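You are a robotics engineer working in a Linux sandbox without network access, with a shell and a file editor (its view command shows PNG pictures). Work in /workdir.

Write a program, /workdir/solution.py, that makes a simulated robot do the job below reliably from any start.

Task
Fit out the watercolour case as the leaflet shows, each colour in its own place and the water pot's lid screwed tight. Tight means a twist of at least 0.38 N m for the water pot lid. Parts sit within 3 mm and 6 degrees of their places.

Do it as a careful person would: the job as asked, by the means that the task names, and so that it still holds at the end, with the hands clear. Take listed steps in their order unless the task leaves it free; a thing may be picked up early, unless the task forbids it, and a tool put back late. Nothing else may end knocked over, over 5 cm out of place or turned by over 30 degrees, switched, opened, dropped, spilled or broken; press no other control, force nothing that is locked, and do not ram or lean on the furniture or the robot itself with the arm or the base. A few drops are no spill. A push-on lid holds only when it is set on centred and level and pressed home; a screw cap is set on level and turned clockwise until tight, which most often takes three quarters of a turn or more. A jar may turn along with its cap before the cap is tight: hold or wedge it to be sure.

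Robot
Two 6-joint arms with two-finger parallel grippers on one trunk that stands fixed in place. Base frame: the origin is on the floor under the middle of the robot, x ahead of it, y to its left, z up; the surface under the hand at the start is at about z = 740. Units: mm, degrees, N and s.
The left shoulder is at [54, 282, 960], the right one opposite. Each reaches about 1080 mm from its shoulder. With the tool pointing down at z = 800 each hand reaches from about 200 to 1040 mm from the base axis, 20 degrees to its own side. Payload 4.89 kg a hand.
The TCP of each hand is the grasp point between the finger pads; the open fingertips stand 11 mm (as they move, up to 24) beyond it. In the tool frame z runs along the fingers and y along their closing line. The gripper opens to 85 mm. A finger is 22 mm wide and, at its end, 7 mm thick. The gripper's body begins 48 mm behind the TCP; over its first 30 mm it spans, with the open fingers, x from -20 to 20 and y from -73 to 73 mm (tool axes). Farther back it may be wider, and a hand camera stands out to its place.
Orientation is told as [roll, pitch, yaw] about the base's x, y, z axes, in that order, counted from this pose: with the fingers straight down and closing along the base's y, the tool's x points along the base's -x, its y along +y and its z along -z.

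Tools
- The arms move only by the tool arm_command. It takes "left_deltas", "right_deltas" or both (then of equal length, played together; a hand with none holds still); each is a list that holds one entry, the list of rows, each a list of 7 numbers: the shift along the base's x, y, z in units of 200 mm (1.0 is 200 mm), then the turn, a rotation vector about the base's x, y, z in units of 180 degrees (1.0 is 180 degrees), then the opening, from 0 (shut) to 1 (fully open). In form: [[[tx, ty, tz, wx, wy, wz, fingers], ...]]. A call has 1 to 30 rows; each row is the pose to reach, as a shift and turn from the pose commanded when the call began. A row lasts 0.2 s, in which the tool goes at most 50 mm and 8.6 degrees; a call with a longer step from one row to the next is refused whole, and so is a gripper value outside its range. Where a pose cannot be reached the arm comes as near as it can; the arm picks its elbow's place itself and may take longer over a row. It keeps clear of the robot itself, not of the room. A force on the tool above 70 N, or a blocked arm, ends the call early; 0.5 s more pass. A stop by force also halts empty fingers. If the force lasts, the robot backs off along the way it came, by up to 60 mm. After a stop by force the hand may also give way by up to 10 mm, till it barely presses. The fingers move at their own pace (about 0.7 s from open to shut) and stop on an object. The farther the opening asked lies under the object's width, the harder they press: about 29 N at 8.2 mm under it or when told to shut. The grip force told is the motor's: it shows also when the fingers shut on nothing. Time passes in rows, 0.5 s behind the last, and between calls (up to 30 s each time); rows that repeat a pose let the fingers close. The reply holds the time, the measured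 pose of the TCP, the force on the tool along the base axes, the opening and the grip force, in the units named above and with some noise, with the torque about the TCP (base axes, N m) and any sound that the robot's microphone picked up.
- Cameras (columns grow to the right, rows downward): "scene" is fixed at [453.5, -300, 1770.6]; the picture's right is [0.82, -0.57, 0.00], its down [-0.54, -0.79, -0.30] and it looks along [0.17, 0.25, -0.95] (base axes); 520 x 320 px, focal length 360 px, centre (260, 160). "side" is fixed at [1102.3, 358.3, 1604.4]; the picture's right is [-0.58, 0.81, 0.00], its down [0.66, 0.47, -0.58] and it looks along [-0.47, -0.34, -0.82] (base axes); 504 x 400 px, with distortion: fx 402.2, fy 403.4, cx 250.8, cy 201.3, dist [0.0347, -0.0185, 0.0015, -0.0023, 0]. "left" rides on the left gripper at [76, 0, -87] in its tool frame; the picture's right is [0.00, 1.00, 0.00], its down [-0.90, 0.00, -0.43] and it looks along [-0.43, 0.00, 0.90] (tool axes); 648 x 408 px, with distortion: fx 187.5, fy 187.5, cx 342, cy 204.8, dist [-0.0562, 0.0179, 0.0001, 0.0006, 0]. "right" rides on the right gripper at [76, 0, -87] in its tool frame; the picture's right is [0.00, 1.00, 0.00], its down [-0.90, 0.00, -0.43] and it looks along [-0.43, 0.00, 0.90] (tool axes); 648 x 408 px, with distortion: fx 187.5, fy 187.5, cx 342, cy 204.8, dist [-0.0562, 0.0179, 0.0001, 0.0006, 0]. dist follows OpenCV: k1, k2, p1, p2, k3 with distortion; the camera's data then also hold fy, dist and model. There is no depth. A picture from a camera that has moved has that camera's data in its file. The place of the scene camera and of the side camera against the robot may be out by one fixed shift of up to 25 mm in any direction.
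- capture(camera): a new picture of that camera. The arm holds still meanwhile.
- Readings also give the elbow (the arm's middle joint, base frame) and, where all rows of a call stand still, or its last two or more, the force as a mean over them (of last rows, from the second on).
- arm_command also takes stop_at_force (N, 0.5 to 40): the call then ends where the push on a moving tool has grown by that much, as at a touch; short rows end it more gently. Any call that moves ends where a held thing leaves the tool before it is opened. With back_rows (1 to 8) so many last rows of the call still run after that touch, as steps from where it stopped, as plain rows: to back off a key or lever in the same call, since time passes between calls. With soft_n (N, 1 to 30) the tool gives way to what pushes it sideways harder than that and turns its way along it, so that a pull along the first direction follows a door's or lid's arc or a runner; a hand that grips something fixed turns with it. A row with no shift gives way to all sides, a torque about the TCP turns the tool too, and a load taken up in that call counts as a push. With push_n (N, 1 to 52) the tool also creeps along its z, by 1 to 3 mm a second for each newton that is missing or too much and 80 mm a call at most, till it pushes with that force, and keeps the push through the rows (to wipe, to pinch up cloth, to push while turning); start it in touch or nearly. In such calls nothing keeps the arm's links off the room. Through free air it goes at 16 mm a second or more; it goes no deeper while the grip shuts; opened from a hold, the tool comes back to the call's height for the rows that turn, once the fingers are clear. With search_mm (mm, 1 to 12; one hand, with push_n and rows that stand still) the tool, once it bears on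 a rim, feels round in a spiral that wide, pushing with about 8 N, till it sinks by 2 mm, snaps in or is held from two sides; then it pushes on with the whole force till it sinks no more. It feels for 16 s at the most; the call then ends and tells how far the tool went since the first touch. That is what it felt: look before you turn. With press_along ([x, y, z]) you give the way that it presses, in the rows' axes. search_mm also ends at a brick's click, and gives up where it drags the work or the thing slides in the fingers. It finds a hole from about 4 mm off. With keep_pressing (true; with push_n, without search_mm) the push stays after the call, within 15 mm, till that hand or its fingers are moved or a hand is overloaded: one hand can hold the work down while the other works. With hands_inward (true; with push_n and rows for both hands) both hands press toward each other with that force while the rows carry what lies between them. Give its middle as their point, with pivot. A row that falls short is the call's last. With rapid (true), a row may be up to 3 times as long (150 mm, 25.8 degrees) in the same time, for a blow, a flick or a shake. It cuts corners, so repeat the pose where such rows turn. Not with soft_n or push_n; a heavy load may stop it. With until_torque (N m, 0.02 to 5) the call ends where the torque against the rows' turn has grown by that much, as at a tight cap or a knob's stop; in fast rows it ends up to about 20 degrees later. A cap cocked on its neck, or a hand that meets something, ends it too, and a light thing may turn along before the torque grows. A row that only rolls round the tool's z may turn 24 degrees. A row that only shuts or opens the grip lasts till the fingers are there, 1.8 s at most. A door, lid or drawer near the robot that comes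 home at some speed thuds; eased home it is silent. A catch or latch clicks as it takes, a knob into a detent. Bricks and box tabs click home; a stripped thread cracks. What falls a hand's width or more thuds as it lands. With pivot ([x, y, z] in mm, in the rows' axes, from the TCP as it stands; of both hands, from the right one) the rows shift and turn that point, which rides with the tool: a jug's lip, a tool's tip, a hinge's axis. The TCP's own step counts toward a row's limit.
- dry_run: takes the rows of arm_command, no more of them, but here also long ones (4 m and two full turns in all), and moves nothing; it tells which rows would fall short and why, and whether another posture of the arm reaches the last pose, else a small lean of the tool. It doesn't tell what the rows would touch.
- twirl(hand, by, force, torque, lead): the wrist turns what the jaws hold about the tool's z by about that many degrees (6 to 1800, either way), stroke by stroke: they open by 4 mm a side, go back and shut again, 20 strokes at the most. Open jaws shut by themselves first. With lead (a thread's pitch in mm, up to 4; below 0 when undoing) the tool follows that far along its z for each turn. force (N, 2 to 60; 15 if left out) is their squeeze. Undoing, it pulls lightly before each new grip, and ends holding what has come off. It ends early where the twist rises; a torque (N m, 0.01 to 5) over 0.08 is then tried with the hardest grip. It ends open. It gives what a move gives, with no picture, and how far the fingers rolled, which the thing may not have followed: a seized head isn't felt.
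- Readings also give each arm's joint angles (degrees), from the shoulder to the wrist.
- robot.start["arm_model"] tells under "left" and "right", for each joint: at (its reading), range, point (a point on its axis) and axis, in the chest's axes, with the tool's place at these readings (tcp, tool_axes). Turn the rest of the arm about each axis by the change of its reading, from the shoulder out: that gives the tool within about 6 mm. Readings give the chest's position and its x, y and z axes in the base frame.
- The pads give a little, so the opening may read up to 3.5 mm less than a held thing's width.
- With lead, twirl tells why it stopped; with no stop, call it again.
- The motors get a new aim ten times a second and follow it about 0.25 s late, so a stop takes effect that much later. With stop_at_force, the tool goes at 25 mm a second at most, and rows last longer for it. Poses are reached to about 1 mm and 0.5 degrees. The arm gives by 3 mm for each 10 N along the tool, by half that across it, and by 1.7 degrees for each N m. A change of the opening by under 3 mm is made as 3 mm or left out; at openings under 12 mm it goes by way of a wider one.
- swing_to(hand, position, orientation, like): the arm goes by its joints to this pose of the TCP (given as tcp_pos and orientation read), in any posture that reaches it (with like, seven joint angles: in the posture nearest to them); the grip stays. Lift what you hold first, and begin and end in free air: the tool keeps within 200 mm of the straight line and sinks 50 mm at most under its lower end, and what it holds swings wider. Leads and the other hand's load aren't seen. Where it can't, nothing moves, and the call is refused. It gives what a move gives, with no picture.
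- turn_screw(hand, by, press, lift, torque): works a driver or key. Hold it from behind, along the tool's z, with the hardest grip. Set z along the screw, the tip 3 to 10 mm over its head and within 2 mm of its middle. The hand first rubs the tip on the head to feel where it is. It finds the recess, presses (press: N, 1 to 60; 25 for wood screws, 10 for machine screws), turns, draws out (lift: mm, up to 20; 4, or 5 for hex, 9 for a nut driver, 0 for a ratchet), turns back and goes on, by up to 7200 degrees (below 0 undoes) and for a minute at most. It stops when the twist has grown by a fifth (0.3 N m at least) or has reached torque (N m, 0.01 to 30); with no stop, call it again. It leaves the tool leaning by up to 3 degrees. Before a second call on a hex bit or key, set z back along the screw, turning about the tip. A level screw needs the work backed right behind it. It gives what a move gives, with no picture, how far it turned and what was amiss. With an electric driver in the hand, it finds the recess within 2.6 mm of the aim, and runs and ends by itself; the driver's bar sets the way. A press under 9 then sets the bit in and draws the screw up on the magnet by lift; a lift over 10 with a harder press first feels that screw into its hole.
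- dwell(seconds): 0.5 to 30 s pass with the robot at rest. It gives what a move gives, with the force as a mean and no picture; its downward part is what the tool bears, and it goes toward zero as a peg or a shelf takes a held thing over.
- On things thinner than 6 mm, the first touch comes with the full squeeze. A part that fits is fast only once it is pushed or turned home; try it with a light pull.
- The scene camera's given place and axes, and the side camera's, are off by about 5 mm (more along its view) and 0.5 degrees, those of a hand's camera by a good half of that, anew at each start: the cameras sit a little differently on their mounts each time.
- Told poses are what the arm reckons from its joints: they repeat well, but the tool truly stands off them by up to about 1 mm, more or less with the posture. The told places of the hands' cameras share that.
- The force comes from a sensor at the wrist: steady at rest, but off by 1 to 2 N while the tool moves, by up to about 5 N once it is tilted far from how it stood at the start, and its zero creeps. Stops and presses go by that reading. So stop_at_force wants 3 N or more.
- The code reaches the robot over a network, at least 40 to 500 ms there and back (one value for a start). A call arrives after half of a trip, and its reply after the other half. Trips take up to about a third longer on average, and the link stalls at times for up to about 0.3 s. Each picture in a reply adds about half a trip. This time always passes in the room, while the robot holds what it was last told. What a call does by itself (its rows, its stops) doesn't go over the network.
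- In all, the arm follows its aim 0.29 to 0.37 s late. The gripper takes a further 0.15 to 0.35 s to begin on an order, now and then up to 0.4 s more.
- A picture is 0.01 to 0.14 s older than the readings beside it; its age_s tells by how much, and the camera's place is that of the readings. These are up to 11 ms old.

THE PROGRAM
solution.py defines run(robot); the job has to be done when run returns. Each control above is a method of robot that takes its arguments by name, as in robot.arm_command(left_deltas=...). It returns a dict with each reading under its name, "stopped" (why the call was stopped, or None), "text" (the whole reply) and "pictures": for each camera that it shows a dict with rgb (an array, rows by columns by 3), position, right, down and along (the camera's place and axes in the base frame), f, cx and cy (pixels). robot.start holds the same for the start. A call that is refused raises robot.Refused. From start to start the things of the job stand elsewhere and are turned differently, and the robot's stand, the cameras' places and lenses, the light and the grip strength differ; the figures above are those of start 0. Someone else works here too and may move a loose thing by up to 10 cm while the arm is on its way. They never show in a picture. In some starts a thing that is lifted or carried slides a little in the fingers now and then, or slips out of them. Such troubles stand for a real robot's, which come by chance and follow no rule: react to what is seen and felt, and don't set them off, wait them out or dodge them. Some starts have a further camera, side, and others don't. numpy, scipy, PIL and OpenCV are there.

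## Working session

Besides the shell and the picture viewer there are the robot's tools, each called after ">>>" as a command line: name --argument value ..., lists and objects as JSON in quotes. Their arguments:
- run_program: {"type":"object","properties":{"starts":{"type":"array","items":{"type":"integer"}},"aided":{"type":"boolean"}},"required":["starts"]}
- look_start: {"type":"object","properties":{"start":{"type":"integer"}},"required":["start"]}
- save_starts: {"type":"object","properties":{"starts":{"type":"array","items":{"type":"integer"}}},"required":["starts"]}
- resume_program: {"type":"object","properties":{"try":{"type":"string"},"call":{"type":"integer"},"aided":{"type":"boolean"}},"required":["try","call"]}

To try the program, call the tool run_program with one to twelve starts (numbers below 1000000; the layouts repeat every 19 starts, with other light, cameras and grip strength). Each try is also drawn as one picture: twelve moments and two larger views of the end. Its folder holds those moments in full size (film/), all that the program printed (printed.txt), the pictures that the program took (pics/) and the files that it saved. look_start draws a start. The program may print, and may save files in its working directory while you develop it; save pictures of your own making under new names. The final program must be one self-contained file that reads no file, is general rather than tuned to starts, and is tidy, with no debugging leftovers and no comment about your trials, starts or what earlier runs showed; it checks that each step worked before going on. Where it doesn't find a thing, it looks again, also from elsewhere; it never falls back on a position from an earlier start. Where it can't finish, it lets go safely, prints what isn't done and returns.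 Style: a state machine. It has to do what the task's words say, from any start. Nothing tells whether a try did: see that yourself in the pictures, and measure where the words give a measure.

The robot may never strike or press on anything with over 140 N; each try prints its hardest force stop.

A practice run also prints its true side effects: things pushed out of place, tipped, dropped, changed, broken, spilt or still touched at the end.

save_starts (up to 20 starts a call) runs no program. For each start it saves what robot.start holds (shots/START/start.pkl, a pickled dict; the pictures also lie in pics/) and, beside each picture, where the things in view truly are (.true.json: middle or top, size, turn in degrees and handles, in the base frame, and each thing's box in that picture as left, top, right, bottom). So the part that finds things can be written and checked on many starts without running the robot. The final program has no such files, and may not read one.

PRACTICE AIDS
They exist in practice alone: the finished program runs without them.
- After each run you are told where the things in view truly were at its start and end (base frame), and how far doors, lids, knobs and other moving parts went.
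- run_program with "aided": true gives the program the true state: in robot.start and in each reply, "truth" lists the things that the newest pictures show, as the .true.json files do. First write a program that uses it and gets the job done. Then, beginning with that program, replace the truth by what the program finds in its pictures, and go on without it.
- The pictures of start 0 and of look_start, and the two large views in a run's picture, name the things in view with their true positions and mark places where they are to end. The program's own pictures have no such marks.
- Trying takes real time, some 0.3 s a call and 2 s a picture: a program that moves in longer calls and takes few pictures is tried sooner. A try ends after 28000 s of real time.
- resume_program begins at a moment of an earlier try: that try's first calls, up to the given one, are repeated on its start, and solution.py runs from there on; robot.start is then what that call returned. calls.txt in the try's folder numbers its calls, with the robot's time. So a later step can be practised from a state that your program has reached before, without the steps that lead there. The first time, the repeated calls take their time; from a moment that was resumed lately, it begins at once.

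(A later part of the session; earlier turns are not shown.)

```bash
cd /workdir && cat src/5_recognise.py src/6_scene.py
```

```text
def edge_scores(shape, poses, views):
    """How well each of many poses lines up with the edges in the views."""
    every = max(1, len(shape.points) // 56)
    middle = np.median(place_of(poses), 0)
    points = np.vstack([shape.points[::every].T, np.ones(len(shape.points[::every]))])
    relative = poses[:, :3] - shift(middle)[:3] * [0, 0, 0, 1]
    total = 0
    for view in views:
        slope = view.slope(middle[None])[0]
        plane = slope[0] + 1j * slope[1]
        nearness = view.pose[:3, 2] / ((middle - view.eye) @ view.pose[:3, 2])
        pixels = view.project(middle)[0] @ [1, 1j] + plane @ relative @ points / (1 + nearness @ relative @ points)
        rows, columns = view.rgb.shape[:2]
        edges = view.edges()[np.clip(pixels.imag + 0.5, 0, rows - 1).astype(int),
                             np.clip(pixels.real + 0.5, 0, columns - 1).astype(int)]
        along = plane @ poses[:, :3, :3] @ shape.tangents[::every].T
        length = np.abs(along) + 1e-6
        agree = -(edges * np.conj(along) ** 2).real / length - 0.2 * length
        total = total + (agree * (shape.steps(poses, view.eye, every) != 0)).sum(1) / np.linalg.norm(slope[0])
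    return total


def search(kind, middle, levels, views):
    """The pose of a part that lies in any attitude near this point, on one of these levels."""
    rng, count = np.random.default_rng(0), 1500
    lean = unit(rng.normal(size=(count, 3)) * [1, 1, 0]) * rng.uniform(0, 1, (count, 1))
    lean[:count // 2] = 0
    chances = (1, 0, 0) if kind.size[0] > 100 else (0.65, 0.3, 0.05) if kind is PAN else (0.8, 0.05, 0.15)
    lying = np.array([0 * X, 90 * Y, 90 * X])[rng.choice(3, count, p=chances)]
    attitude = Rotation.from_rotvec(rng.uniform(0, 360, (count, 1)) * Z, degrees=True) \
        * Rotation.from_rotvec(lean * min(45, 1400 / kind.size.max()), degrees=True) \
        * Rotation.from_rotvec(lying, degrees=True)
    poses = np.tile(np.eye(4), (count, 1, 1))
    poses[:, :3, :3] = attitude.as_matrix()
    poses[:, :2, 3] = middle[:2] + rng.normal(0, 4, (count, 2))
    poses[:, 2, 3] = rng.choice(levels, count) + kind.height(poses)
    for keep, reach in ((80, 1.8), (40, 1.2), (20, 0.7), (10, 0.4)):
        best = poses[np.argsort(-edge_scores(kind.shape, poses, views))[:keep]]
        tries = np.repeat(best, 10, 0)
        jitter = Rotation.from_rotvec(rng.normal(0, 120 / kind.size.max() * reach, (len(tries), 3)), degrees=True)
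        tries[:, :3, :3] = jitter.as_matrix() @ tries[:, :3, :3]
        tries[:, :3, 3] += rng.normal(0, 0.8 * reach, (len(tries), 3))
        poses = np.vstack([best, tries])
    return poses[edge_scores(kind.shape, poses, views).argmax()]


def face_points(kind, pose):
    """Points about the middle of a part's top."""
    return carry(pose, stack((rectangle(*kind.size[:2] / 6), kind.size[2] / 2), ([[0, 0]], kind.size[2] / 2)))


def hue_fits(kind, pose, views):
    """Whether most views show the kind's hue on some of the part at this pose."""
    points = carry(pose, skin([(np.eye(4), kind.size / 2 - 1)], kind.size.min() / 3))
    return np.median([has_hue(sample(v.rgb, v.project(points)[0]), v.wood, kind.hues).mean() for v in views]) > 0.1


def shows_white(pan, views):
    """Whether there is a white rim or wall at this pose."""
    points = carry(pan, skin([(np.eye(4), PAN.size / 2 - 1)], 3))
    return np.median([np.percentile(sample(v.tint('white'), v.project(points)[0]), 90) / v.wood[2] for v in views]) > 0.58


def paint_costs(pan, views):
    """How badly each paint explains the pan's top, for any light, glare and clipping; None if unseen."""
    upness = max(0.0, pan[2, 2])
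    light, glare = (grid.reshape(-1, 1, 1) for grid in np.meshgrid(np.linspace(-3, 3, 19), np.linspace(0, 1.5, 16) ** 2))
    shade = (0.62 + 0.38 * upness) * np.exp(light * (0.3 - 0.15 * upness))
    paints = np.array([*PAINTS.values(), SHADED_WHITE])
    shown = ((paints * shade) ** 2.2 + glare * np.array([1, 1.3, 1.75]) ** 2.2) ** (1 / 2.2)
    costs = []
    for view in views:
        if unit(view.eye - place_of(pan)) @ pan[:3, 2] > 0.28:
            miss = (np.minimum(shown * view.wood, view.ceiling()) - view.colour(face_points(PAN, pan))) \
                / (0.06 * view.wood.mean())
            cost = (np.square(miss).sum(2) + light[:, 0] ** 2 + 4 * glare[:, 0]).min(0)
            cost[0] = min(cost[0], cost[-1] + 12 * upness ** 2)
            costs.append(np.log1p(cost[:-1] / 4))
    return np.mean(costs, 0) if costs else None


def is_coloured(costs):
    """Whether a reading shows a paint that can't be taken for the pan's own white."""
    return costs is not None and costs.argmin() not in PALE


def both_ways_up(pose):
    return [pose, pose @ turn(180 * Y)]


def same_box(pose):
    """The poses in which a part fills the same box."""
    return [pose @ turn(180 * axis) for axis in (0 * X, X, Y, Z)]


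def turn_paint_up(pan, views):
    """The pan's pose, turned over if its other face shows a colour, and how well each paint suits its top."""
    readings = [(pose, paint_costs(pose, views)) for pose in (pan, pan @ turn(180 * Y))]
    coloured = [(pose, costs) for pose, costs in readings if is_coloured(costs)]
    return min(coloured, key=lambda c: c[1].min() - c[1][0]) if coloured else readings[0]


def lying_flat(kind, pose, levels):
    """The nearest pose in which a part lies flat on one of these levels."""
    up = pose[2, :3]
    axis = np.eye(3)[np.abs(up).argmax()] * np.sign(up[np.abs(up).argmax()])
    if kind.is_round and abs(up[2]) < 0.7:
        axis = up * [1, 1, 0]
    flat = put_at(swing(pose[:3, :3] @ axis, Z) @ pose, place_of(pose))
    flat[2, 3] = min(levels + kind.height(flat), key=lambda z: abs(z - pose[2, 3]))
    return flat


def apart(kind, a, b):
    """How far any corner of a part lies apart in two poses."""
    return np.linalg.norm(corners(a, kind.size / 2) - corners(b, kind.size / 2), axis=1).max()


def settle(kind, shape, pose, views, levels, blocks):
    """Fits a part as lying flat and as leaning; flat counts unless leaning explains clearly more."""
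    lean = 8 if kind.size[0] < 100 else 1.5
    free, free_share = fit(shape, pose, views, [3, 3, 3, lean, lean, 8], blocks, reaches=(5, 3, 2, 2))
    flat = lying_flat(kind, free, levels)
    flat, flat_share = fit(shape, flat, views, [3, 3, 0.01, 0.01, 0.01, 8], blocks, reaches=(3, 2, 2))
    leaning = apart(kind, flat, free) > 3.5 and tilt_of(flat @ inverse(free)) > 0.7 * lean
    can_roll = kind.is_round and abs(flat[2, 2]) < 0.5
    doubt = 1.1 if can_roll or leaning and len(levels) > 1 else 1.3 if leaning else 1.6
    return (free, free_share) if free_share > doubt * flat_share else (flat, flat_share)


Sighting = namedtuple('Sighting', 'share pose paint')
LEAST_SHARE, SURE_SHARE = 0.35, 0.55


def slide_into_tint(kind, pose, views):
    """A long part's pose, shifted along it to where most of its length shows its tint."""
    half, shifts = int(kind.size[0] / 2), np.arange(-90, 91)
    points = carry(pose, [[x, y, kind.size[2] / 4] for x in range(-half - 90, half + 91)
                          for y in kind.size[1] * np.array([-0.25, 0, 0.25])])
    votes = 0
    for view in views:
        seen, tints = view.sees(points), sample(view.tint(kind.shape.tint), view.project(points)[0])
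        level = max(10, np.percentile(tints * seen, 75))
        votes = votes + seen * (np.clip(tints / level, 0, 0.6) - 0.3)
    totals = np.convolve(votes.reshape(-1, 3).sum(1), np.ones(2 * half + 1), 'valid')
    return pose @ shift(shifts[np.argmax(totals - 0.02 * np.abs(shifts))] * X)


def lid_end(pose, views):
    """How much more of the shut pot shows blue toward the top of this pose than toward its bottom."""
    body = stack(*((circle(20, 12), z) for z in (-19, -14, 14, 19)))
    ends = stack(*((circle(10, 6), z) for z in (-22, 22)))
    local, normals = np.vstack([body, ends]), np.vstack([body * [1, 1, 0], ends * Z]) @ pose[:3, :3].T
    points, votes = carry(pose, local), 0
    for view in views:
        facing = (unit(view.eye - points) * unit(normals)).sum(1) > 0.4
        blue = has_hue(sample(view.rgb, view.project(points)[0]), view.wood, BLUE)
        votes += (facing * (blue - 0.5) * np.sign(local[:, 2])).sum()
    return votes


def examine(kind, pose, views, levels, blocks):
    """Fits a part from a pose that is nearly right, and tells which way up it is."""
    if kind is PAN:
        pose, paint = turn_paint_up(pose, views)
        pose, share = settle(kind, PAINTED_PAN if is_coloured(paint) else PAN.shape, pose, views, levels, blocks)
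        return Sighting(share * shows_white(pose, views), *turn_paint_up(pose, views))
    starts = [pose]
    if kind.size[0] > 100:
        along = functools.partial(fit, kind.shape, views=views, spread=[4, 4, 1, 0.1, 0.1, 3], blocks=blocks, reaches=(4, 2))
        pose = slide_into_tint(kind, along(pose)[0], views)
        starts = [best_of(along(pose @ spin(yaw)) for yaw in ((0, 180) if kind is BRUSH else (0,)))[0]]
    elif kind is SHUT_POT:
        starts = [max(both_ways_up(pose), key=lambda start: lid_end(start, views))]
    elif kind in (POT, DISH):
        starts = both_ways_up(pose)
    fits = [settle(kind, kind.shape, start, views, levels, blocks) for start in starts]
    pose, share = max(fits, key=lambda result: result[1] * (1 + 0.1 * result[0][2, 2]))
    return Sighting(share * hue_fits(kind, pose, views), pose, None)


def locate(kind, guess, views, levels, blocks):
    """The best account of a part that lies near a guessed pose; only pans are apt to lie tumbled."""
    first = examine(kind, guess, views, levels, blocks)
    if first.share > SURE_SHARE + 0.15:
        return first
    found = same_box(search(kind, place_of(guess), levels, views))
    second = examine(kind, min(found, key=(lambda p: angle_apart(p, guess)) if kind is PAN else tilt_of),
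                     views, levels, blocks)
    doubt = 1.3 if kind is not PAN and tilt_of(second.pose) > tilt_of(first.pose) + 45 else 1.05
    return second if second.share > doubt * first.share else first


def rim_shadow(pan, view):
    """How dark the line just inside a blank pan's near rim is: a cake of paint makes one, the underside none."""
    sight = (view.eye - place_of(pan)) @ pan[:3, :3]
    near = np.abs(sight[:2]).argmax()
    outward, along = np.eye(3)[near] * np.sign(sight[near]), np.eye(3)[1 - near]
    half = PAN.size / 2
    points = (half[near] - np.arange(-2, 5, 0.2))[:, None] * outward + 6 * np.sign(sight[2]) * Z \
        + np.linspace(-0.6, 0.6, 21)[:, None, None] * half[1 - near] * along
    profile = sample(view.rgb, view.project(carry(pan, points))[0]).mean((0, 2))
    banks = np.minimum(np.maximum.accumulate(profile), np.maximum.accumulate(profile[::-1])[::-1])
    return (1 - profile / banks)[10:28].max()


# ---------------------------------------------------------------- what is where



class Part:
    """A part as last seen. A pan's step follows from its colour, so it may change."""

    def __init__(self, step):
        self.step, self.kind = step, step.kind
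        self.pose, self.tries = None, 0
        self.seated = self.is_tight = self.in_the_way = False
        self.paint, self.shadows, self.pieces, self.misses = None, [None, None], [], []

    def blocks(self):
        return [] if self.pose is None else moved(self.pose, self.kind.body)

    def shape(self):
        return PAINTED_PAN if is_coloured(self.paint) else self.kind.shape

    def colour(self):
        return list(PAINTS).index(self.step.name.split()[0])

    def is_pale(self):
        return self.kind is PAN and not is_coloured(self.paint)

    def shows_cake(self):
        """Whether a close look found the rim shadow of a cake of paint on this pan's top."""
        top, bottom = self.shadows
        return top is not None and (top > 0.07 or bottom is not None and top >= bottom)

    def is_doubtful(self):
        """Whether this is a pan that has yet to show its paint from above."""
        return self.kind is PAN and (self.paint is None or self.is_pale() and not self.shows_cake())

    def is_ready(self):
        """Whether nothing is left to do with this part but to seat it."""
        return not (self.is_doubtful() or self.kind is LID or self.kind is SHUT_POT and not self.is_tight)

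    def is_miscast(self):
        """Whether this is a pan that was dealt a colour which suits it badly."""
        return self.kind is PAN and not self.is_doubtful() and self.paint[self.colour()] > self.paint.min() + 1

    def looks_right(self, pose, views):
        """Whether the views show this part's colour at a pose."""
        if self.kind is not PAN:
            return hue_fits(self.kind, pose, views)
        costs = paint_costs(pose, views)
        return costs is not None and costs[self.colour()] < costs.min() + 0.6

    def take(self, sighting):
        if self.pose is not None and self.pose[:3, 2] @ sighting.pose[:3, 2] < 0:
            self.turn_over()
        paint = sighting.paint if tilt_of(sighting.pose) < 45 else None
        self.paint = paint if paint is None or self.paint is None else (self.paint + 2 * paint) / 3
        self.pose = sighting.pose

    def turn_over(self):
        self.pose, self.paint, self.shadows = self.pose @ turn(180 * Y), None, self.shadows[::-1]


class Scene:
    """The work station, the case and the parts."""

    def __init__(self, case):
        self.station = self.case = case
        self.parts = [Part(step) for step in LEAFLET]
        self.refuted = []

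    def is_in_case(self, pose):
        return not Obstacles(moved(self.case, [CASE_OUTLINE])).clear(place_of(pose), 1)

    def levels_at(self, kind, pose):
        """The heights of what a part may lie on there."""
        beyond = (np.abs(place_of(inverse(self.station @ MAT[0]) @ pose)) - MAT[1])[:2].max()
        if self.is_in_case(pose):
            levels = [FLOOR, FLOOR + (6 if kind is BRUSH else 3)]
        else:
            levels = [0] * int(beyond < kind.size.max() / 2) + [-MAT_THICKNESS] * int(beyond > -15) \
                + [REST_HEIGHT] * (kind is BRUSH)
        return self.station[2, 3] + np.array(levels)

    def best_views(self, views, pose, count=4):
        """The nearest views that show a place and its surroundings."""
        around = place_of(pose) + 18 * np.array([X, -X, Y, -Y])
        screens = moved(self.station, LEAFLET_STAND + [TUB])
        showing = (v for v in views if v.sees(around).all() and not hidden(v.eye, place_of(pose)[None], screens)[0])
        return sorted(showing, key=lambda v: np.linalg.norm(v.eye - place_of(pose)))[:count]

    def of_kind(self, kind):
        return [part for part in self.parts if part.kind is kind]

    def part_blocks(self, but=None):
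        return [b for part in self.parts if part is not but for b in part.blocks()]

    def standing(self, but=None):
        """Everything that stands on the table or the mat."""
        return moved(self.station, FURNITURE) + moved(self.case, CASE.blocks + [CASE_FLOOR]) + self.part_blocks(but)

    def obstacles(self, but=None, extra=()):
        return Obstacles(moved(self.station, [TABLE, MAT]) + self.standing(but) + list(extra))

    def screens(self, part, point):
        """What may hide the edges of a part near this point."""
        blocks = moved(self.station, [MAT] + LEAFLET_STAND) + moved(self.case, CASE.blocks) \
            + [b for other in self.parts if other is not part and other.kind is not RAIL for b in other.blocks()]
        return [b for b in blocks if Obstacles([b]).clear(point, 2) and not Obstacles([b]).clear(point, 90)]

    def seat(self, part):
        return self.case @ part.step.seat

    def fits_seat(self, part, pose):
        """Whether a pose is that of the part in its seat, rather than on or beside the seat's rim."""
        seat = self.seat(part)
        if part.kind.is_round:
            angle = tilt_of(pose)
        elif part.kind is BRUSH:
            angle = angle_between(pose[:3, 0], seat[:3, 0])
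        else:
            angle = min(angle_apart(seat @ spin(yaw), pose) for yaw in part.kind.turns)
        return distance(pose, seat) < 3 and pose[2, 3] - seat[2, 3] < 2.5 and angle < 7

    def is_seated(self, part, views):
        """Whether the views show the part in its seat, and no pose out of it explains them clearly better."""
        if not (views and self.fits_seat(part, part.pose)):
            return False
        shape, blocks = part.shape(), self.screens(part, place_of(part.pose))
        pose, share = fit(shape, part.pose, views, [1, 1, 0.1, 0.1, 0.1, 2], blocks, reaches=(4, 3, 2))
        if share < LEAST_SHARE or not part.looks_right(pose, views):
            return False
        rivals = [fit(shape, shift(way) @ part.pose, views, [3, 3, 3, 6, 6, 5], blocks)
                  for way in 3.5 * np.array([X, -X, Y, -Y, Z]) if len(views) > 1]
        pose, _ = max(rivals + [(pose, 1.25 * share)], key=lambda result: result[1])
        return self.fits_seat(part, pose)

    def join(self, lid):
        """Makes one part of the lid and the pot in its ring; gives it."""
        index, shut = self.parts.index(lid), Part(SHUT_POT_STEP)
        shut.pieces, self.parts[index - 1:index + 1] = self.parts[index - 1:index + 1], [shut]
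        shut.pose = put_at(lid.pose, [*lid.pose[:2, 3], self.seat(shut)[2, 3]])
        return shut

    def split(self, shut):
        """Undoes a joining; gives the lid."""
        index = self.parts.index(shut)
        self.parts[index:index + 1] = shut.pieces
        return shut.pieces[1]

    def refute(self, part):
        self.refuted.append((part.kind, part.pose))
        part.pose = None

    def make_room(self, part):
        """Marks one of the loose parts round a part to be laid aside; another one with each try."""
        near = [other for other in self.parts if other is not part and other.pose is not None and not other.seated
                and not Obstacles(other.blocks()).clear(place_of(part.pose), 55)]
        if near and not part.in_the_way:
            near[part.tries % len(near)].in_the_way = True
        part.in_the_way = False

    def follow_case(self, views):
        """Updates the case's pose, and that of all that lies in it; tells whether it was seen."""
        if not views:
            return False
        blocks = self.part_blocks()
        spread = [5, 5, 0.01, 0.01, 0.01, 3]
        case, share = fit(CASE, self.case, views, spread, blocks)
        if share < 0.4:
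            x, y, z = place_of(self.case)
            yaws = yaw_of(self.case) + np.arange(-40, 41, 2)
            for guess in itertools.islice(spot(CASE, views, (x - 300, x + 300, y - 350, y + 350), z, yaws, 3), 3):
                near = moved(guess @ inverse(self.case), blocks)
                case, share = max((case, share), fit(CASE, guess, views, spread, near, reaches=(8, 5, 3, 2, 2)),
                                  key=lambda result: result[1])
        if share < LEAST_SHARE:
            return False
        for part in self.parts:
            if part.seated:
                part.pose = case @ inverse(self.case) @ part.pose
        self.case = case
        return True

    def sight(self, part, guess, views):
        return locate(part.kind, guess, views, self.levels_at(part.kind, guess), self.screens(part, place_of(guess)))

    def is_taken(self, pose):
        """Whether something else is known to be at this place; a pan may lie in a rail, though."""
        blocks = moved(self.station, LEAFLET_STAND + [TUB]) + moved(self.case, CASE_WALLS) \
            + [b for part in self.parts if not (part.kind is RAIL and part.seated) for b in part.blocks()]
        x, y, _ = carry(inverse(self.station), place_of(pose))
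        on_table = -204 < x < (200 if abs(y) > 160 else 110) and abs(y) < 540
        return not (on_table and Obstacles(blocks).clear(place_of(pose), 5))

    def find(self, kind, views, in_case):
        """Gives poses to the parts of a kind that have none, as far as the views show them in or beside the case."""
        missing = [part for part in self.of_kind(kind) if part.pose is None]
        if not missing:
            return
        ground = corners(*(moved(self.case, [CASE_OUTLINE]) if in_case else moved(self.station, [TABLE]))[0])
        area = np.ravel([(axis.min() - 20, axis.max() + 20) for axis in ground.T[:2]])
        yaws = [0] if kind.is_round else np.arange(0, 180, 4 if kind.size[0] > 100 else 12)
        z = self.station[2, 3] + kind.size[2] / 2 + (8 if kind is BRUSH or in_case else -3)
        sightings = []
        for guess in itertools.islice(spot(kind.shape, views, area, z, yaws, 1.5 if kind is PAN else 2, kind.hues), 400):
            if self.is_in_case(guess) == in_case and not self.is_taken(guess):
                near = self.best_views(views, guess)
                if len(near) > 1 and (kind is PAN or hue_fits(kind, guess, near)):
                    sightings.append(self.sight(missing[0], guess, near))
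                    if sightings[-1].share > SURE_SHARE and not self.is_taken(sightings[-1].pose):
                        missing.pop(0).take(sightings.pop())
            if not missing or sum(s.share < LEAST_SHARE for s in sightings) > (8 if in_case else 25):
                break
        for sighting in sorted(sightings, key=lambda s: -s.share):
            doubted = any(other is kind and distance(pose, sighting.pose) < 12 for other, pose in self.refuted)
            if missing and sighting.share > LEAST_SHARE + 0.12 * in_case and not (doubted or self.is_taken(sighting.pose)):
                missing.pop(0).take(sighting)

    def survey(self, views):
        """Checks the parts that the views show from near by, and seeks all that are missing."""
        for part in self.parts:
            near = [] if part.pose is None else self.best_views(views, part.pose)
            if len(near) > 1 and np.linalg.norm(near[1].eye - place_of(part.pose)) < 280:
                part.seated = part.seated and self.is_seated(part, near)
                if not part.seated:
                    sighting = self.sight(part, part.pose, near)
                    part.take(sighting)
                    if sighting.share < LEAST_SHARE:
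                        part.pose = None
            if part.pose is None:
                part.paint, part.shadows = None, [None, None]
        for in_case, kind in itertools.product((False, True), (RAIL, BRUSH, SHUT_POT, POT, LID, DISH, SPONGE, PAN)):
            self.find(kind, views, in_case)
        self.deal_colours()

    def deal_colours(self):
        """Gives each loose pan the free place whose colour suits it best, all things considered."""
        places = [i for i, part in enumerate(self.parts) if part.kind is PAN and not part.seated]
        pans = [self.parts[i] for i in places]
        steps, colours = [pan.step for pan in pans], [pan.colour() for pan in pans]
        costs = [BLANK_COSTS * (pan.pose is not None) if pan.paint is None else pan.paint for pan in pans]
        for row, column in zip(*linear_sum_assignment(np.reshape(costs, (-1, len(PAINTS)))[:, colours])):
            pans[row].step, self.parts[places[column]] = steps[column], pans[row]
```

```bash
cd /workdir && cat src/7_arm.py src/8_plan.py
```

```text
# ---------------------------------------------------------------- the arms

class Setback(Exception):
    """Something went otherwise than planned."""


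class Arm:
    """One arm: its readings, its commanded pose (aim), its reach and its camera."""

    def __init__(self, robot, name):
        start = robot.start
        self.robot, self.name, self.side = robot, name, 1 if name == 'left' else -1
        self.shoulder = np.add(start['arm_model'][name]['point'][0], start['chest position'])
        self.mount, self.wood = np.eye(4), np.ones(3)
        self.read(start)
        self.aim, self.opening = self.pose, FULL_OPENING

    def read(self, reply):
        roll, pitch, yaw = reply[f'{self.name}_orientation']
        self.pose = shift(reply[f'{self.name}_tcp_pos']) @ spin(yaw) @ turn(pitch * Y) @ turn(roll * X) @ DOWN
        self.width, self.squeeze = reply[f'{self.name}_width'], reply[f'{self.name}_grasp_force']
        self.torque = np.array(reply[f'{self.name}_wrist_torque'])

    def wrist(self, position, axis):
        """For a TCP and tool axis: the wrist's joints, its middle link's direction and the arm's stretch."""
        joint = position - 242 * axis
        x, y, _ = joint - self.shoulder
        azimuth = np.arctan2(y, x) + self.side * np.arcsin(134 / max(np.hypot(x, y), 134))
        across = np.array([-np.sin(azimuth), np.cos(azimuth), 0])
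        link = unit(np.cross(axis, across))
        way = joint - 100 * link - self.shoulder
        joints = joint - np.array([0 * link, 100 * link, 100 * link - 127 * self.side * across])
        return joints, link, np.linalg.norm(way - (way @ across) * across)

    def roll(self, tool):
        """The last joint's angle at this pose."""
        _, link, _ = self.wrist(place_of(tool), tool[:3, 2])
        return np.degrees(np.arctan2(-link @ tool[:3, 1], -link @ tool[:3, 0]))

    def posed(self, position, axis, roll):
        _, link, _ = self.wrist(position, axis)
        tool = shift(position)
        tool[:3, :3] = np.c_[-link, np.cross(link, axis), axis]
        return tool @ spin(-roll)

    def reaches(self, tool, slack=0):
        return self.wrist(place_of(tool), tool[:3, 2])[2] < 809 + slack and abs(self.roll(tool)) < 168 + slack

    def room(self, tool, obstacles, limit, load=()):
        """How far the hand, the wrist and a load stay from the obstacles at this pose, up to a limit."""
        points = np.vstack([hand_points(round(self.opening)), np.reshape(load, (-1, 3))])
        joints = self.wrist(place_of(tool), tool[:3, 2])[0]
        return min(obstacles.gap(carry(tool, points), limit), obstacles.gap(joints, limit + 60) - 60)

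    def drawn_in(self, tool):
        """The pose, moved toward the shoulder as far as the arm's length demands."""
        joints, _, stretch = self.wrist(place_of(tool), tool[:3, 2])
        return shift(unit((self.shoulder - joints[0]) * [1, 1, 0]) * 1.1 * max(0, stretch - 806)) @ tool

    def line(self, start, goal, step, arc=8):
        """Poses along a straight line, in steps that a row can take and with the roll kept in range."""
        ends = np.array([[*place_of(pose), *pose[:3, 2], self.roll(pose)] for pose in (start, goal)])
        count = max(1, int(np.ceil(np.linalg.norm(ends[1, :3] - ends[0, :3]) / step)))
        while True:
            poses = [self.posed(p[:3], unit(p[3:6]), p[6]) for p in np.linspace(*ends, count + 1)]
            widest = max(angle_apart(a, b) for a, b in zip(poses, poses[1:]))
            if widest < arc + 0.2:
                return poses[1:]
            count = int(count * widest / arc) + 1

    def play(self, poses, **options):
        """Runs through poses in as few calls as may be; tells whether a stop that was asked for ended it."""
        while poses:
            batch = list(itertools.takewhile(lambda pose: angle_apart(self.aim, pose) < 150, poses[:30]))
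            rows = [[*place_of(pose - self.aim) / 200, *turn_of(pose @ inverse(self.aim)) / 180,
                     self.opening / FULL_OPENING] for pose in batch]
            try:
                reply = self.robot.arm_command(**{f'{self.name}_deltas': [np.array(rows).tolist()]}, **options)
            except self.robot.Refused as refusal:
                raise Setback(f'a move was refused: {refusal}') from refusal
            self.read(reply)
            poses, self.aim = poses[len(batch):], batch[-1]
            if reply['stopped']:
                self.aim = self.pose
                if 'asked' in reply['stopped'] or 'search_mm' in options and 'sank' in reply['stopped']:
                    return True
                raise Setback(reply['stopped'])
        return False

    def go(self, *goals, step=45):
        """Moves through free air, pausing at each corner."""
        self.play([pose for start, goal in zip((self.aim,) + goals, goals) for pose in self.line(start, goal, step) + [goal]])
        error = place_of(self.pose - self.aim)
        if np.linalg.norm(error) > 5 or angle_apart(self.pose, self.aim) > 4:
            self.aim = self.pose
            raise Setback(f'the {self.name} arm fell short')
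        self.aim = shift(0.3 * error) @ self.aim

    def withdraw(self, way):
        """Leaves what it has touched, gently at first."""
        near = shift(9 * unit(way)) @ self.aim
        self.play(self.line(self.aim, near, 3) + self.line(near, self.drawn_in(shift(way) @ self.aim), 15))
        self.aim = self.pose

    def feel(self, goal, creep, step, force):
        """Moves toward a goal, in short steps over the last stretch; tells whether something was touched."""
        way = place_of(goal - self.aim)
        near = shift(-unit(way) * min(creep, 0.9 * np.linalg.norm(way))) @ goal
        return self.play(self.line(self.aim, near, 4.5) + self.line(near, goal, step), stop_at_force=force)

    def press(self, poses, force, **options):
        """Runs through poses while pushing along the tool, then takes the push off; gives the torque under it."""
        ended = self.play(poses, push_n=force, **options)
        torque = self.torque
        if not ended:
            self.aim = self.pose @ shift(0.3 * force * Z)
            self.play([self.pose])
        return torque

    def idle_torque(self):
        """The mean of a few readings at rest."""
        readings = []
        for _ in range(4):
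            self.play([self.aim])
            readings.append(self.torque)
        return np.mean(readings, 0)

    def set_jaws(self, opening):
        self.opening = float(np.clip(opening, 0, FULL_OPENING))
        self.play([self.aim] * 2)

    def look(self):
        """A picture, with the camera placed by the tool's reading so that seeing and gripping agree."""
        picture = self.robot.capture(camera=self.name)['pictures'][self.name]
        picture = dict(picture, position=carry(self.pose, CAMERA_AT))
        hand = moved(self.pose, finger_blocks(self.width) + palm_blocks(self.width))
        return View(picture, self.mount, hand, self.wood)


# ---------------------------------------------------------------- planning

Grip = namedtuple('Grip', 'pose width opening')
Plan = namedtuple('Plan', 'arm grip target seats')
HOVER, RELEASE_GAP, STEEPEST = 45.0, 7.0, 60.0


@functools.lru_cache(maxsize=None)
def holds(kind, seating):
    """The ways to hold a kind: the tool's poses in its frame, the widths, and how much each is disliked."""
    is_long = kind.size[0] > 100
    sides = [spin(yaw) for yaw in range(0, 360, 15 if kind.is_round else 180 if seating or is_long else 90)]
    if kind is PAN and not seating:
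        sides += [turn(90 * X), turn(-90 * X)]
    most = kind.leans if seating or is_long else 180
    found = []
    for side, lean, offset, ease in itertools.product(sides, range(-most, most + 1, 5), kind.offsets, (0, 1.5, 3)):
        across = np.abs(side[:3, 1]).argmax()
        width = kind.size[across]
        if offset == kind.offsets[0] or across == 1:
            pose = shift(offset * X) @ side @ turn(lean * Y) @ DOWN @ shift((kind.depth - ease - fingertip(width)) * Z)
            found.append((pose, width, 1.5 * ease + 0.04 * abs(offset - kind.offsets[0]) + 0.2 * abs(lean) * seating
                          + 9 * (across == 2)))
    return tuple(np.array(column) for column in zip(*found))


def rolled(grip, degrees):
    """A part's attitude when rolled from upright about the closing line; if held by top and bottom, about its y."""
    closing = grip.pose[:3, 1]
    return turn(degrees * (closing if abs(closing[2]) < 0.5 else Y))


class Planner:
    """Works out how to take a part and where to put it: into its seat, or down again in a better way."""

    def __init__(self, scene, arms, part):
        self.scene, self.arms, self.part, self.kind = scene, arms, part, part.kind
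        self.obstacles = scene.obstacles(but=part)

    def allows(self, arm, tool, opening, width):
        return (arm.reaches(tool) and self.obstacles.clear(carry(tool, finger_points(opening, width)), 1.0)
                and self.obstacles.clear(carry(tool, palm_points(opening)), 4.0)
                and self.obstacles.clear(arm.wrist(place_of(tool), tool[:3, 2])[0], 62))

    def can_take(self, arm, grip, pose):
        tools = (pose @ grip.pose @ shift(-back * Z) for back in (0, 15, HOVER))
        return all(self.allows(arm, tool, grip.opening, grip.width) for tool in tools)

    def can_put(self, arm, grip, target):
        tool = target @ grip.pose
        return arm.reaches(shift(25 * Z) @ tool) and self.allows(arm, tool, grip.width + RELEASE_GAP, grip.width)

    def grips(self, pose, seating):
        """Yields arms and grips for the part at this pose, the handiest first; obstacles are not heeded."""
        poses, widths, costs = holds(self.kind, seating)
        tools = pose @ poses
        tilts = np.degrees(np.arccos(np.clip(-tools[:, 2, 2], -1, 1)))
        leans = np.degrees(np.arccos(np.clip(-poses[:, 2, 2], -1, 1)))
        costs = costs + 0.05 * tilts + 0.04 * np.abs(leans) + 6 * np.abs(tools[:, 2, 1])
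        for miss in self.part.misses:
            costs = costs + 2 * (np.abs(tools - miss)[:, :3].max(1) < [0.1, 0.1, 0.1, 2]).all(1)
        options = []
        for arm in self.arms:
            turning = 3 - np.einsum('ij,nij->n', arm.aim[:3, :3], tools[:, :3, :3])
            effort = costs + 0.5 * np.sqrt(np.abs(turning)) + distance(arm.aim, pose) / 300
            options += [(effort[i] + tight, arm, Grip(poses[i], widths[i], widths[i] + gap))
                        for i in np.flatnonzero(tilts <= STEEPEST + 0.5) if arm.reaches(tools[i])
                        for gap, tight in ((14, 0), (9, 1), (6, 3))]
        for _, arm, grip in sorted(options, key=lambda option: option[0]):
            yield arm, grip

    def seat_for(self, arm, grip):
        """The pose in its seat to which this arm can bring the part, or None."""
        seat, kind = self.scene.seat(self.part), self.kind
        to_be_turned = kind in (LID, SHUT_POT) and not self.part.is_tight
        if to_be_turned and arm.name != 'right' or angle_between(grip.pose[:3, 2], -Z) > kind.leans + 8:
            return None
        targets = [seat @ spin(yaw - kind.is_round * heading_of(grip.pose)) for yaw in kind.turns]
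        if not kind.is_round:
            targets.sort(key=lambda target: abs(arm.roll(target @ grip.pose) - 0.5 * arm.roll(arm.aim)))
        return next((target for target in targets if self.can_put(arm, grip, target)), None)

    def direct(self, pose):
        for arm, grip in self.grips(pose, True):
            target = self.seat_for(arm, grip)
            if target is not None and self.can_take(arm, grip, pose):
                return Plan(arm, grip, target, True)
        return None

    def spots(self):
        """Free places on the mat, the handiest first."""
        standing, seat = Obstacles(self.scene.standing(but=self.part)), self.scene.seat(self.part)
        places = [self.scene.station @ shift(x, y, 0) for x in range(-135, 60, 25) for y in range(-385, 386, 22)]
        rooms = [standing.gap(place_of(place) + 7 * Z, 65) for place in places]
        costs = [0.04 * (distance(place, seat) + distance(place, self.part.pose)) - room for place, room in zip(places, rooms)]
        spots = []
        for i in np.argsort(costs):
            if rooms[i] > 33 and all(distance(places[i], spot) > 45 for spot in spots):
                spots.append(places[i])
        return spots

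    def rests(self, arm, grip, roll):
        """Yields ways to lay the part down, rolled so far from upright: where it is let go, and how it then lies."""
        floor = Obstacles([block(-900, 900, -900, 900, -900, 0)])
        for amiss in (0, 10, -10) + (20, -20) * (roll == 0 and self.kind is PAN):
            held, lying = (shift(self.kind.height(a) * Z) @ a for a in (rolled(grip, roll + amiss), rolled(grip, roll)))
            points = carry(held @ grip.pose, np.vstack([finger_points(grip.width + RELEASE_GAP, grip.width),
                                                        palm_points(grip.width + RELEASE_GAP)]))
            if angle_between((held @ grip.pose)[:3, 2], -Z) > STEEPEST + 0.5 or not floor.clear(points, 1.0):
                continue
            for spot in self.spots:
                frames = sorted((spot @ spin(yaw) for yaw in range(0, 360, 30)),
                                key=lambda frame: abs(arm.roll(frame @ held @ grip.pose)))
                fitting = (frame for frame in frames if self.can_put(arm, grip, frame @ held) and self.lies_free(frame @ lying))
                for frame in itertools.islice(fitting, 2):
                    yield frame @ held, frame @ lying

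    def lies_free(self, pose):
        points = carry(shift(12 * Z) @ pose, skin(self.kind.body, 12.0))
        over_mat = Obstacles(moved(self.scene.station @ shift(0, 0, 20), [(MAT[0], MAT[1] + [-8, -8, 100])]))
        return self.obstacles.clear(points, 6) and not any(over_mat.clear(point, 0.1) for point in points[::3])

    def leads_on(self, pose, rolls):
        """Whether the part can be dealt with from this pose, with so many more re-layings."""
        if tilt_of(pose) > 45:
            return rolls > 0 and self.detour(pose, rolls - 1) is not None
        return self.direct(pose) is not None and not (self.part.is_doubtful() and self.peep(pose) is None)

    def rest_for(self, arm, grip, rolls, options=(0,)):
        for roll in options:
            for held, lying in itertools.islice(self.rests(arm, grip, roll), 30 if roll == 0 else 3):
                if self.leads_on(lying, rolls):
                    return held
        return None

    def detour(self, pose, rolls=2):
        """A plan to lay the part down again: upright if that can be done, else on the way to it."""
        for options in ((0,), (90, -90), (180,))[:rolls + 1]:
            takes = ((arm, grip) for arm, grip in self.grips(pose, False)
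                     if any(angle_between((rolled(grip, roll) @ grip.pose)[:3, 2], -Z) < STEEPEST + 20
                            for roll in options) and self.can_take(arm, grip, pose))
            for arm, grip in itertools.islice(takes, 60):
                target = self.rest_for(arm, grip, rolls, options)
                if target is not None:
                    return Plan(arm, grip, target, False)
        return None

    def peep(self, pan):
        """An arm and a pose from which its camera sees a flat pan's rim from close by, or None."""
        options = [(arm, shift(place_of(pan)) @ spin(yaw_of(pan if pan[2, 2] > 0 else pan @ DOWN) + yaw)
                    @ shift(-45, 0, 58) @ turn(-45 * Y) @ DOWN @ shift(-CAMERA_AT))
                   for arm in self.arms for yaw in (0, 180, 90, 270)]
        options.sort(key=lambda option: distance(option[0].aim, pan) + abs(option[0].roll(option[1])))
        return next(((arm, tool) for arm, tool in options
                     if arm.reaches(tool) and arm.room(tool, self.obstacles, 8) >= 8), None)


def route(arm, goal, ground, obstacles, load):
    """Corners of a free way to a goal: short hops go straight, all else passes over the tallest part."""
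    def raised(tool, height, back):
        lowest = carry(tool, np.vstack([hand_points(round(arm.opening)), np.reshape(load, (-1, 3))]))[:, 2].min()
        return arm.drawn_in(shift(-back, 0, max(0, ground + height - lowest)) @ tool)

    start = arm.aim
    margin = 0.8 * min(arm.room(tool, obstacles, 15, load) for tool in (start, goal)) - 0.3
    ways = [[goal]] * int(distance(start, goal) < 30 and angle_apart(start, goal) < 30)
    ways += [[raised(start, height, 0), raised(start, height, back), raised(goal, height, back), raised(goal, height, 0), goal]
             for height, back in ((62, 0), (100, 0), (100, 70), (150, 140), (220, 220))]
    for way in ways:
        way = [b for a, b in zip([start] + way, way) if not np.allclose(a, b, atol=1e-3)] or [goal]
        poses = (pose for a, b in zip([start] + way, way) for pose in arm.line(a, b, 20))
        if all(arm.reaches(pose, 6) and arm.room(pose, obstacles, 15, load) >= margin for pose in poses):
            return way
    raise Setback(f'the {arm.name} arm has no free way')


def vantage(arm, point, height, obstacles):
    """A pose from which the arm's camera looks down on a point from about this height, or None."""
    for back, up in itertools.product(range(20, 300, 30), (0, 40)):
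        lean = max(0, np.degrees(np.arctan2(back, height + up)) - 15)
        tool = shift(point + [-back, 0, height + up]) @ turn(-lean * Y) @ DOWN @ shift(-CAMERA_AT)
        if arm.reaches(tool) and arm.room(tool, obstacles, 25) >= 25:
            return tool
    return None


Clamp = namedtuple('Clamp', 'pot holder headings')


def plan_clamp(planner, left, right, grip):
    """Where the right hand can hold the pot out by its lid for the left to take it, and the stroke it then has."""
    for spot, height, heading in itertools.product(planner.spots, (62, 81), (-25, -35, -45, -55, -15)):
        foot = shift(place_of(spot) + height * Z) @ spin(heading)
        pot = foot @ shift(SHUT_POT.size[2] / 2 * Z)
        holder = foot @ shift(8, 0, 18) @ turn(-65 * Y) @ DOWN @ shift(11, 0, -fingertip(36))
        turners = {yaw: put_at(spin(heading + yaw) @ DOWN, place_of(pot @ grip.pose)) for yaw in range(225, 134, -10)}
        headings = [heading + yaw for yaw, tool in turners.items()
                    if right.reaches(tool) and right.roll(tool) > 0 and right.room(tool, planner.obstacles, 8) >= 8]
        if len(headings) > 7 and all(left.reaches(tool) and left.room(tool, planner.obstacles, 8) >= 8
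                                     for tool in (holder, holder @ shift(-100 * Z))):
            return Clamp(pot, holder, (headings[0], headings[-1]))
    return None
```

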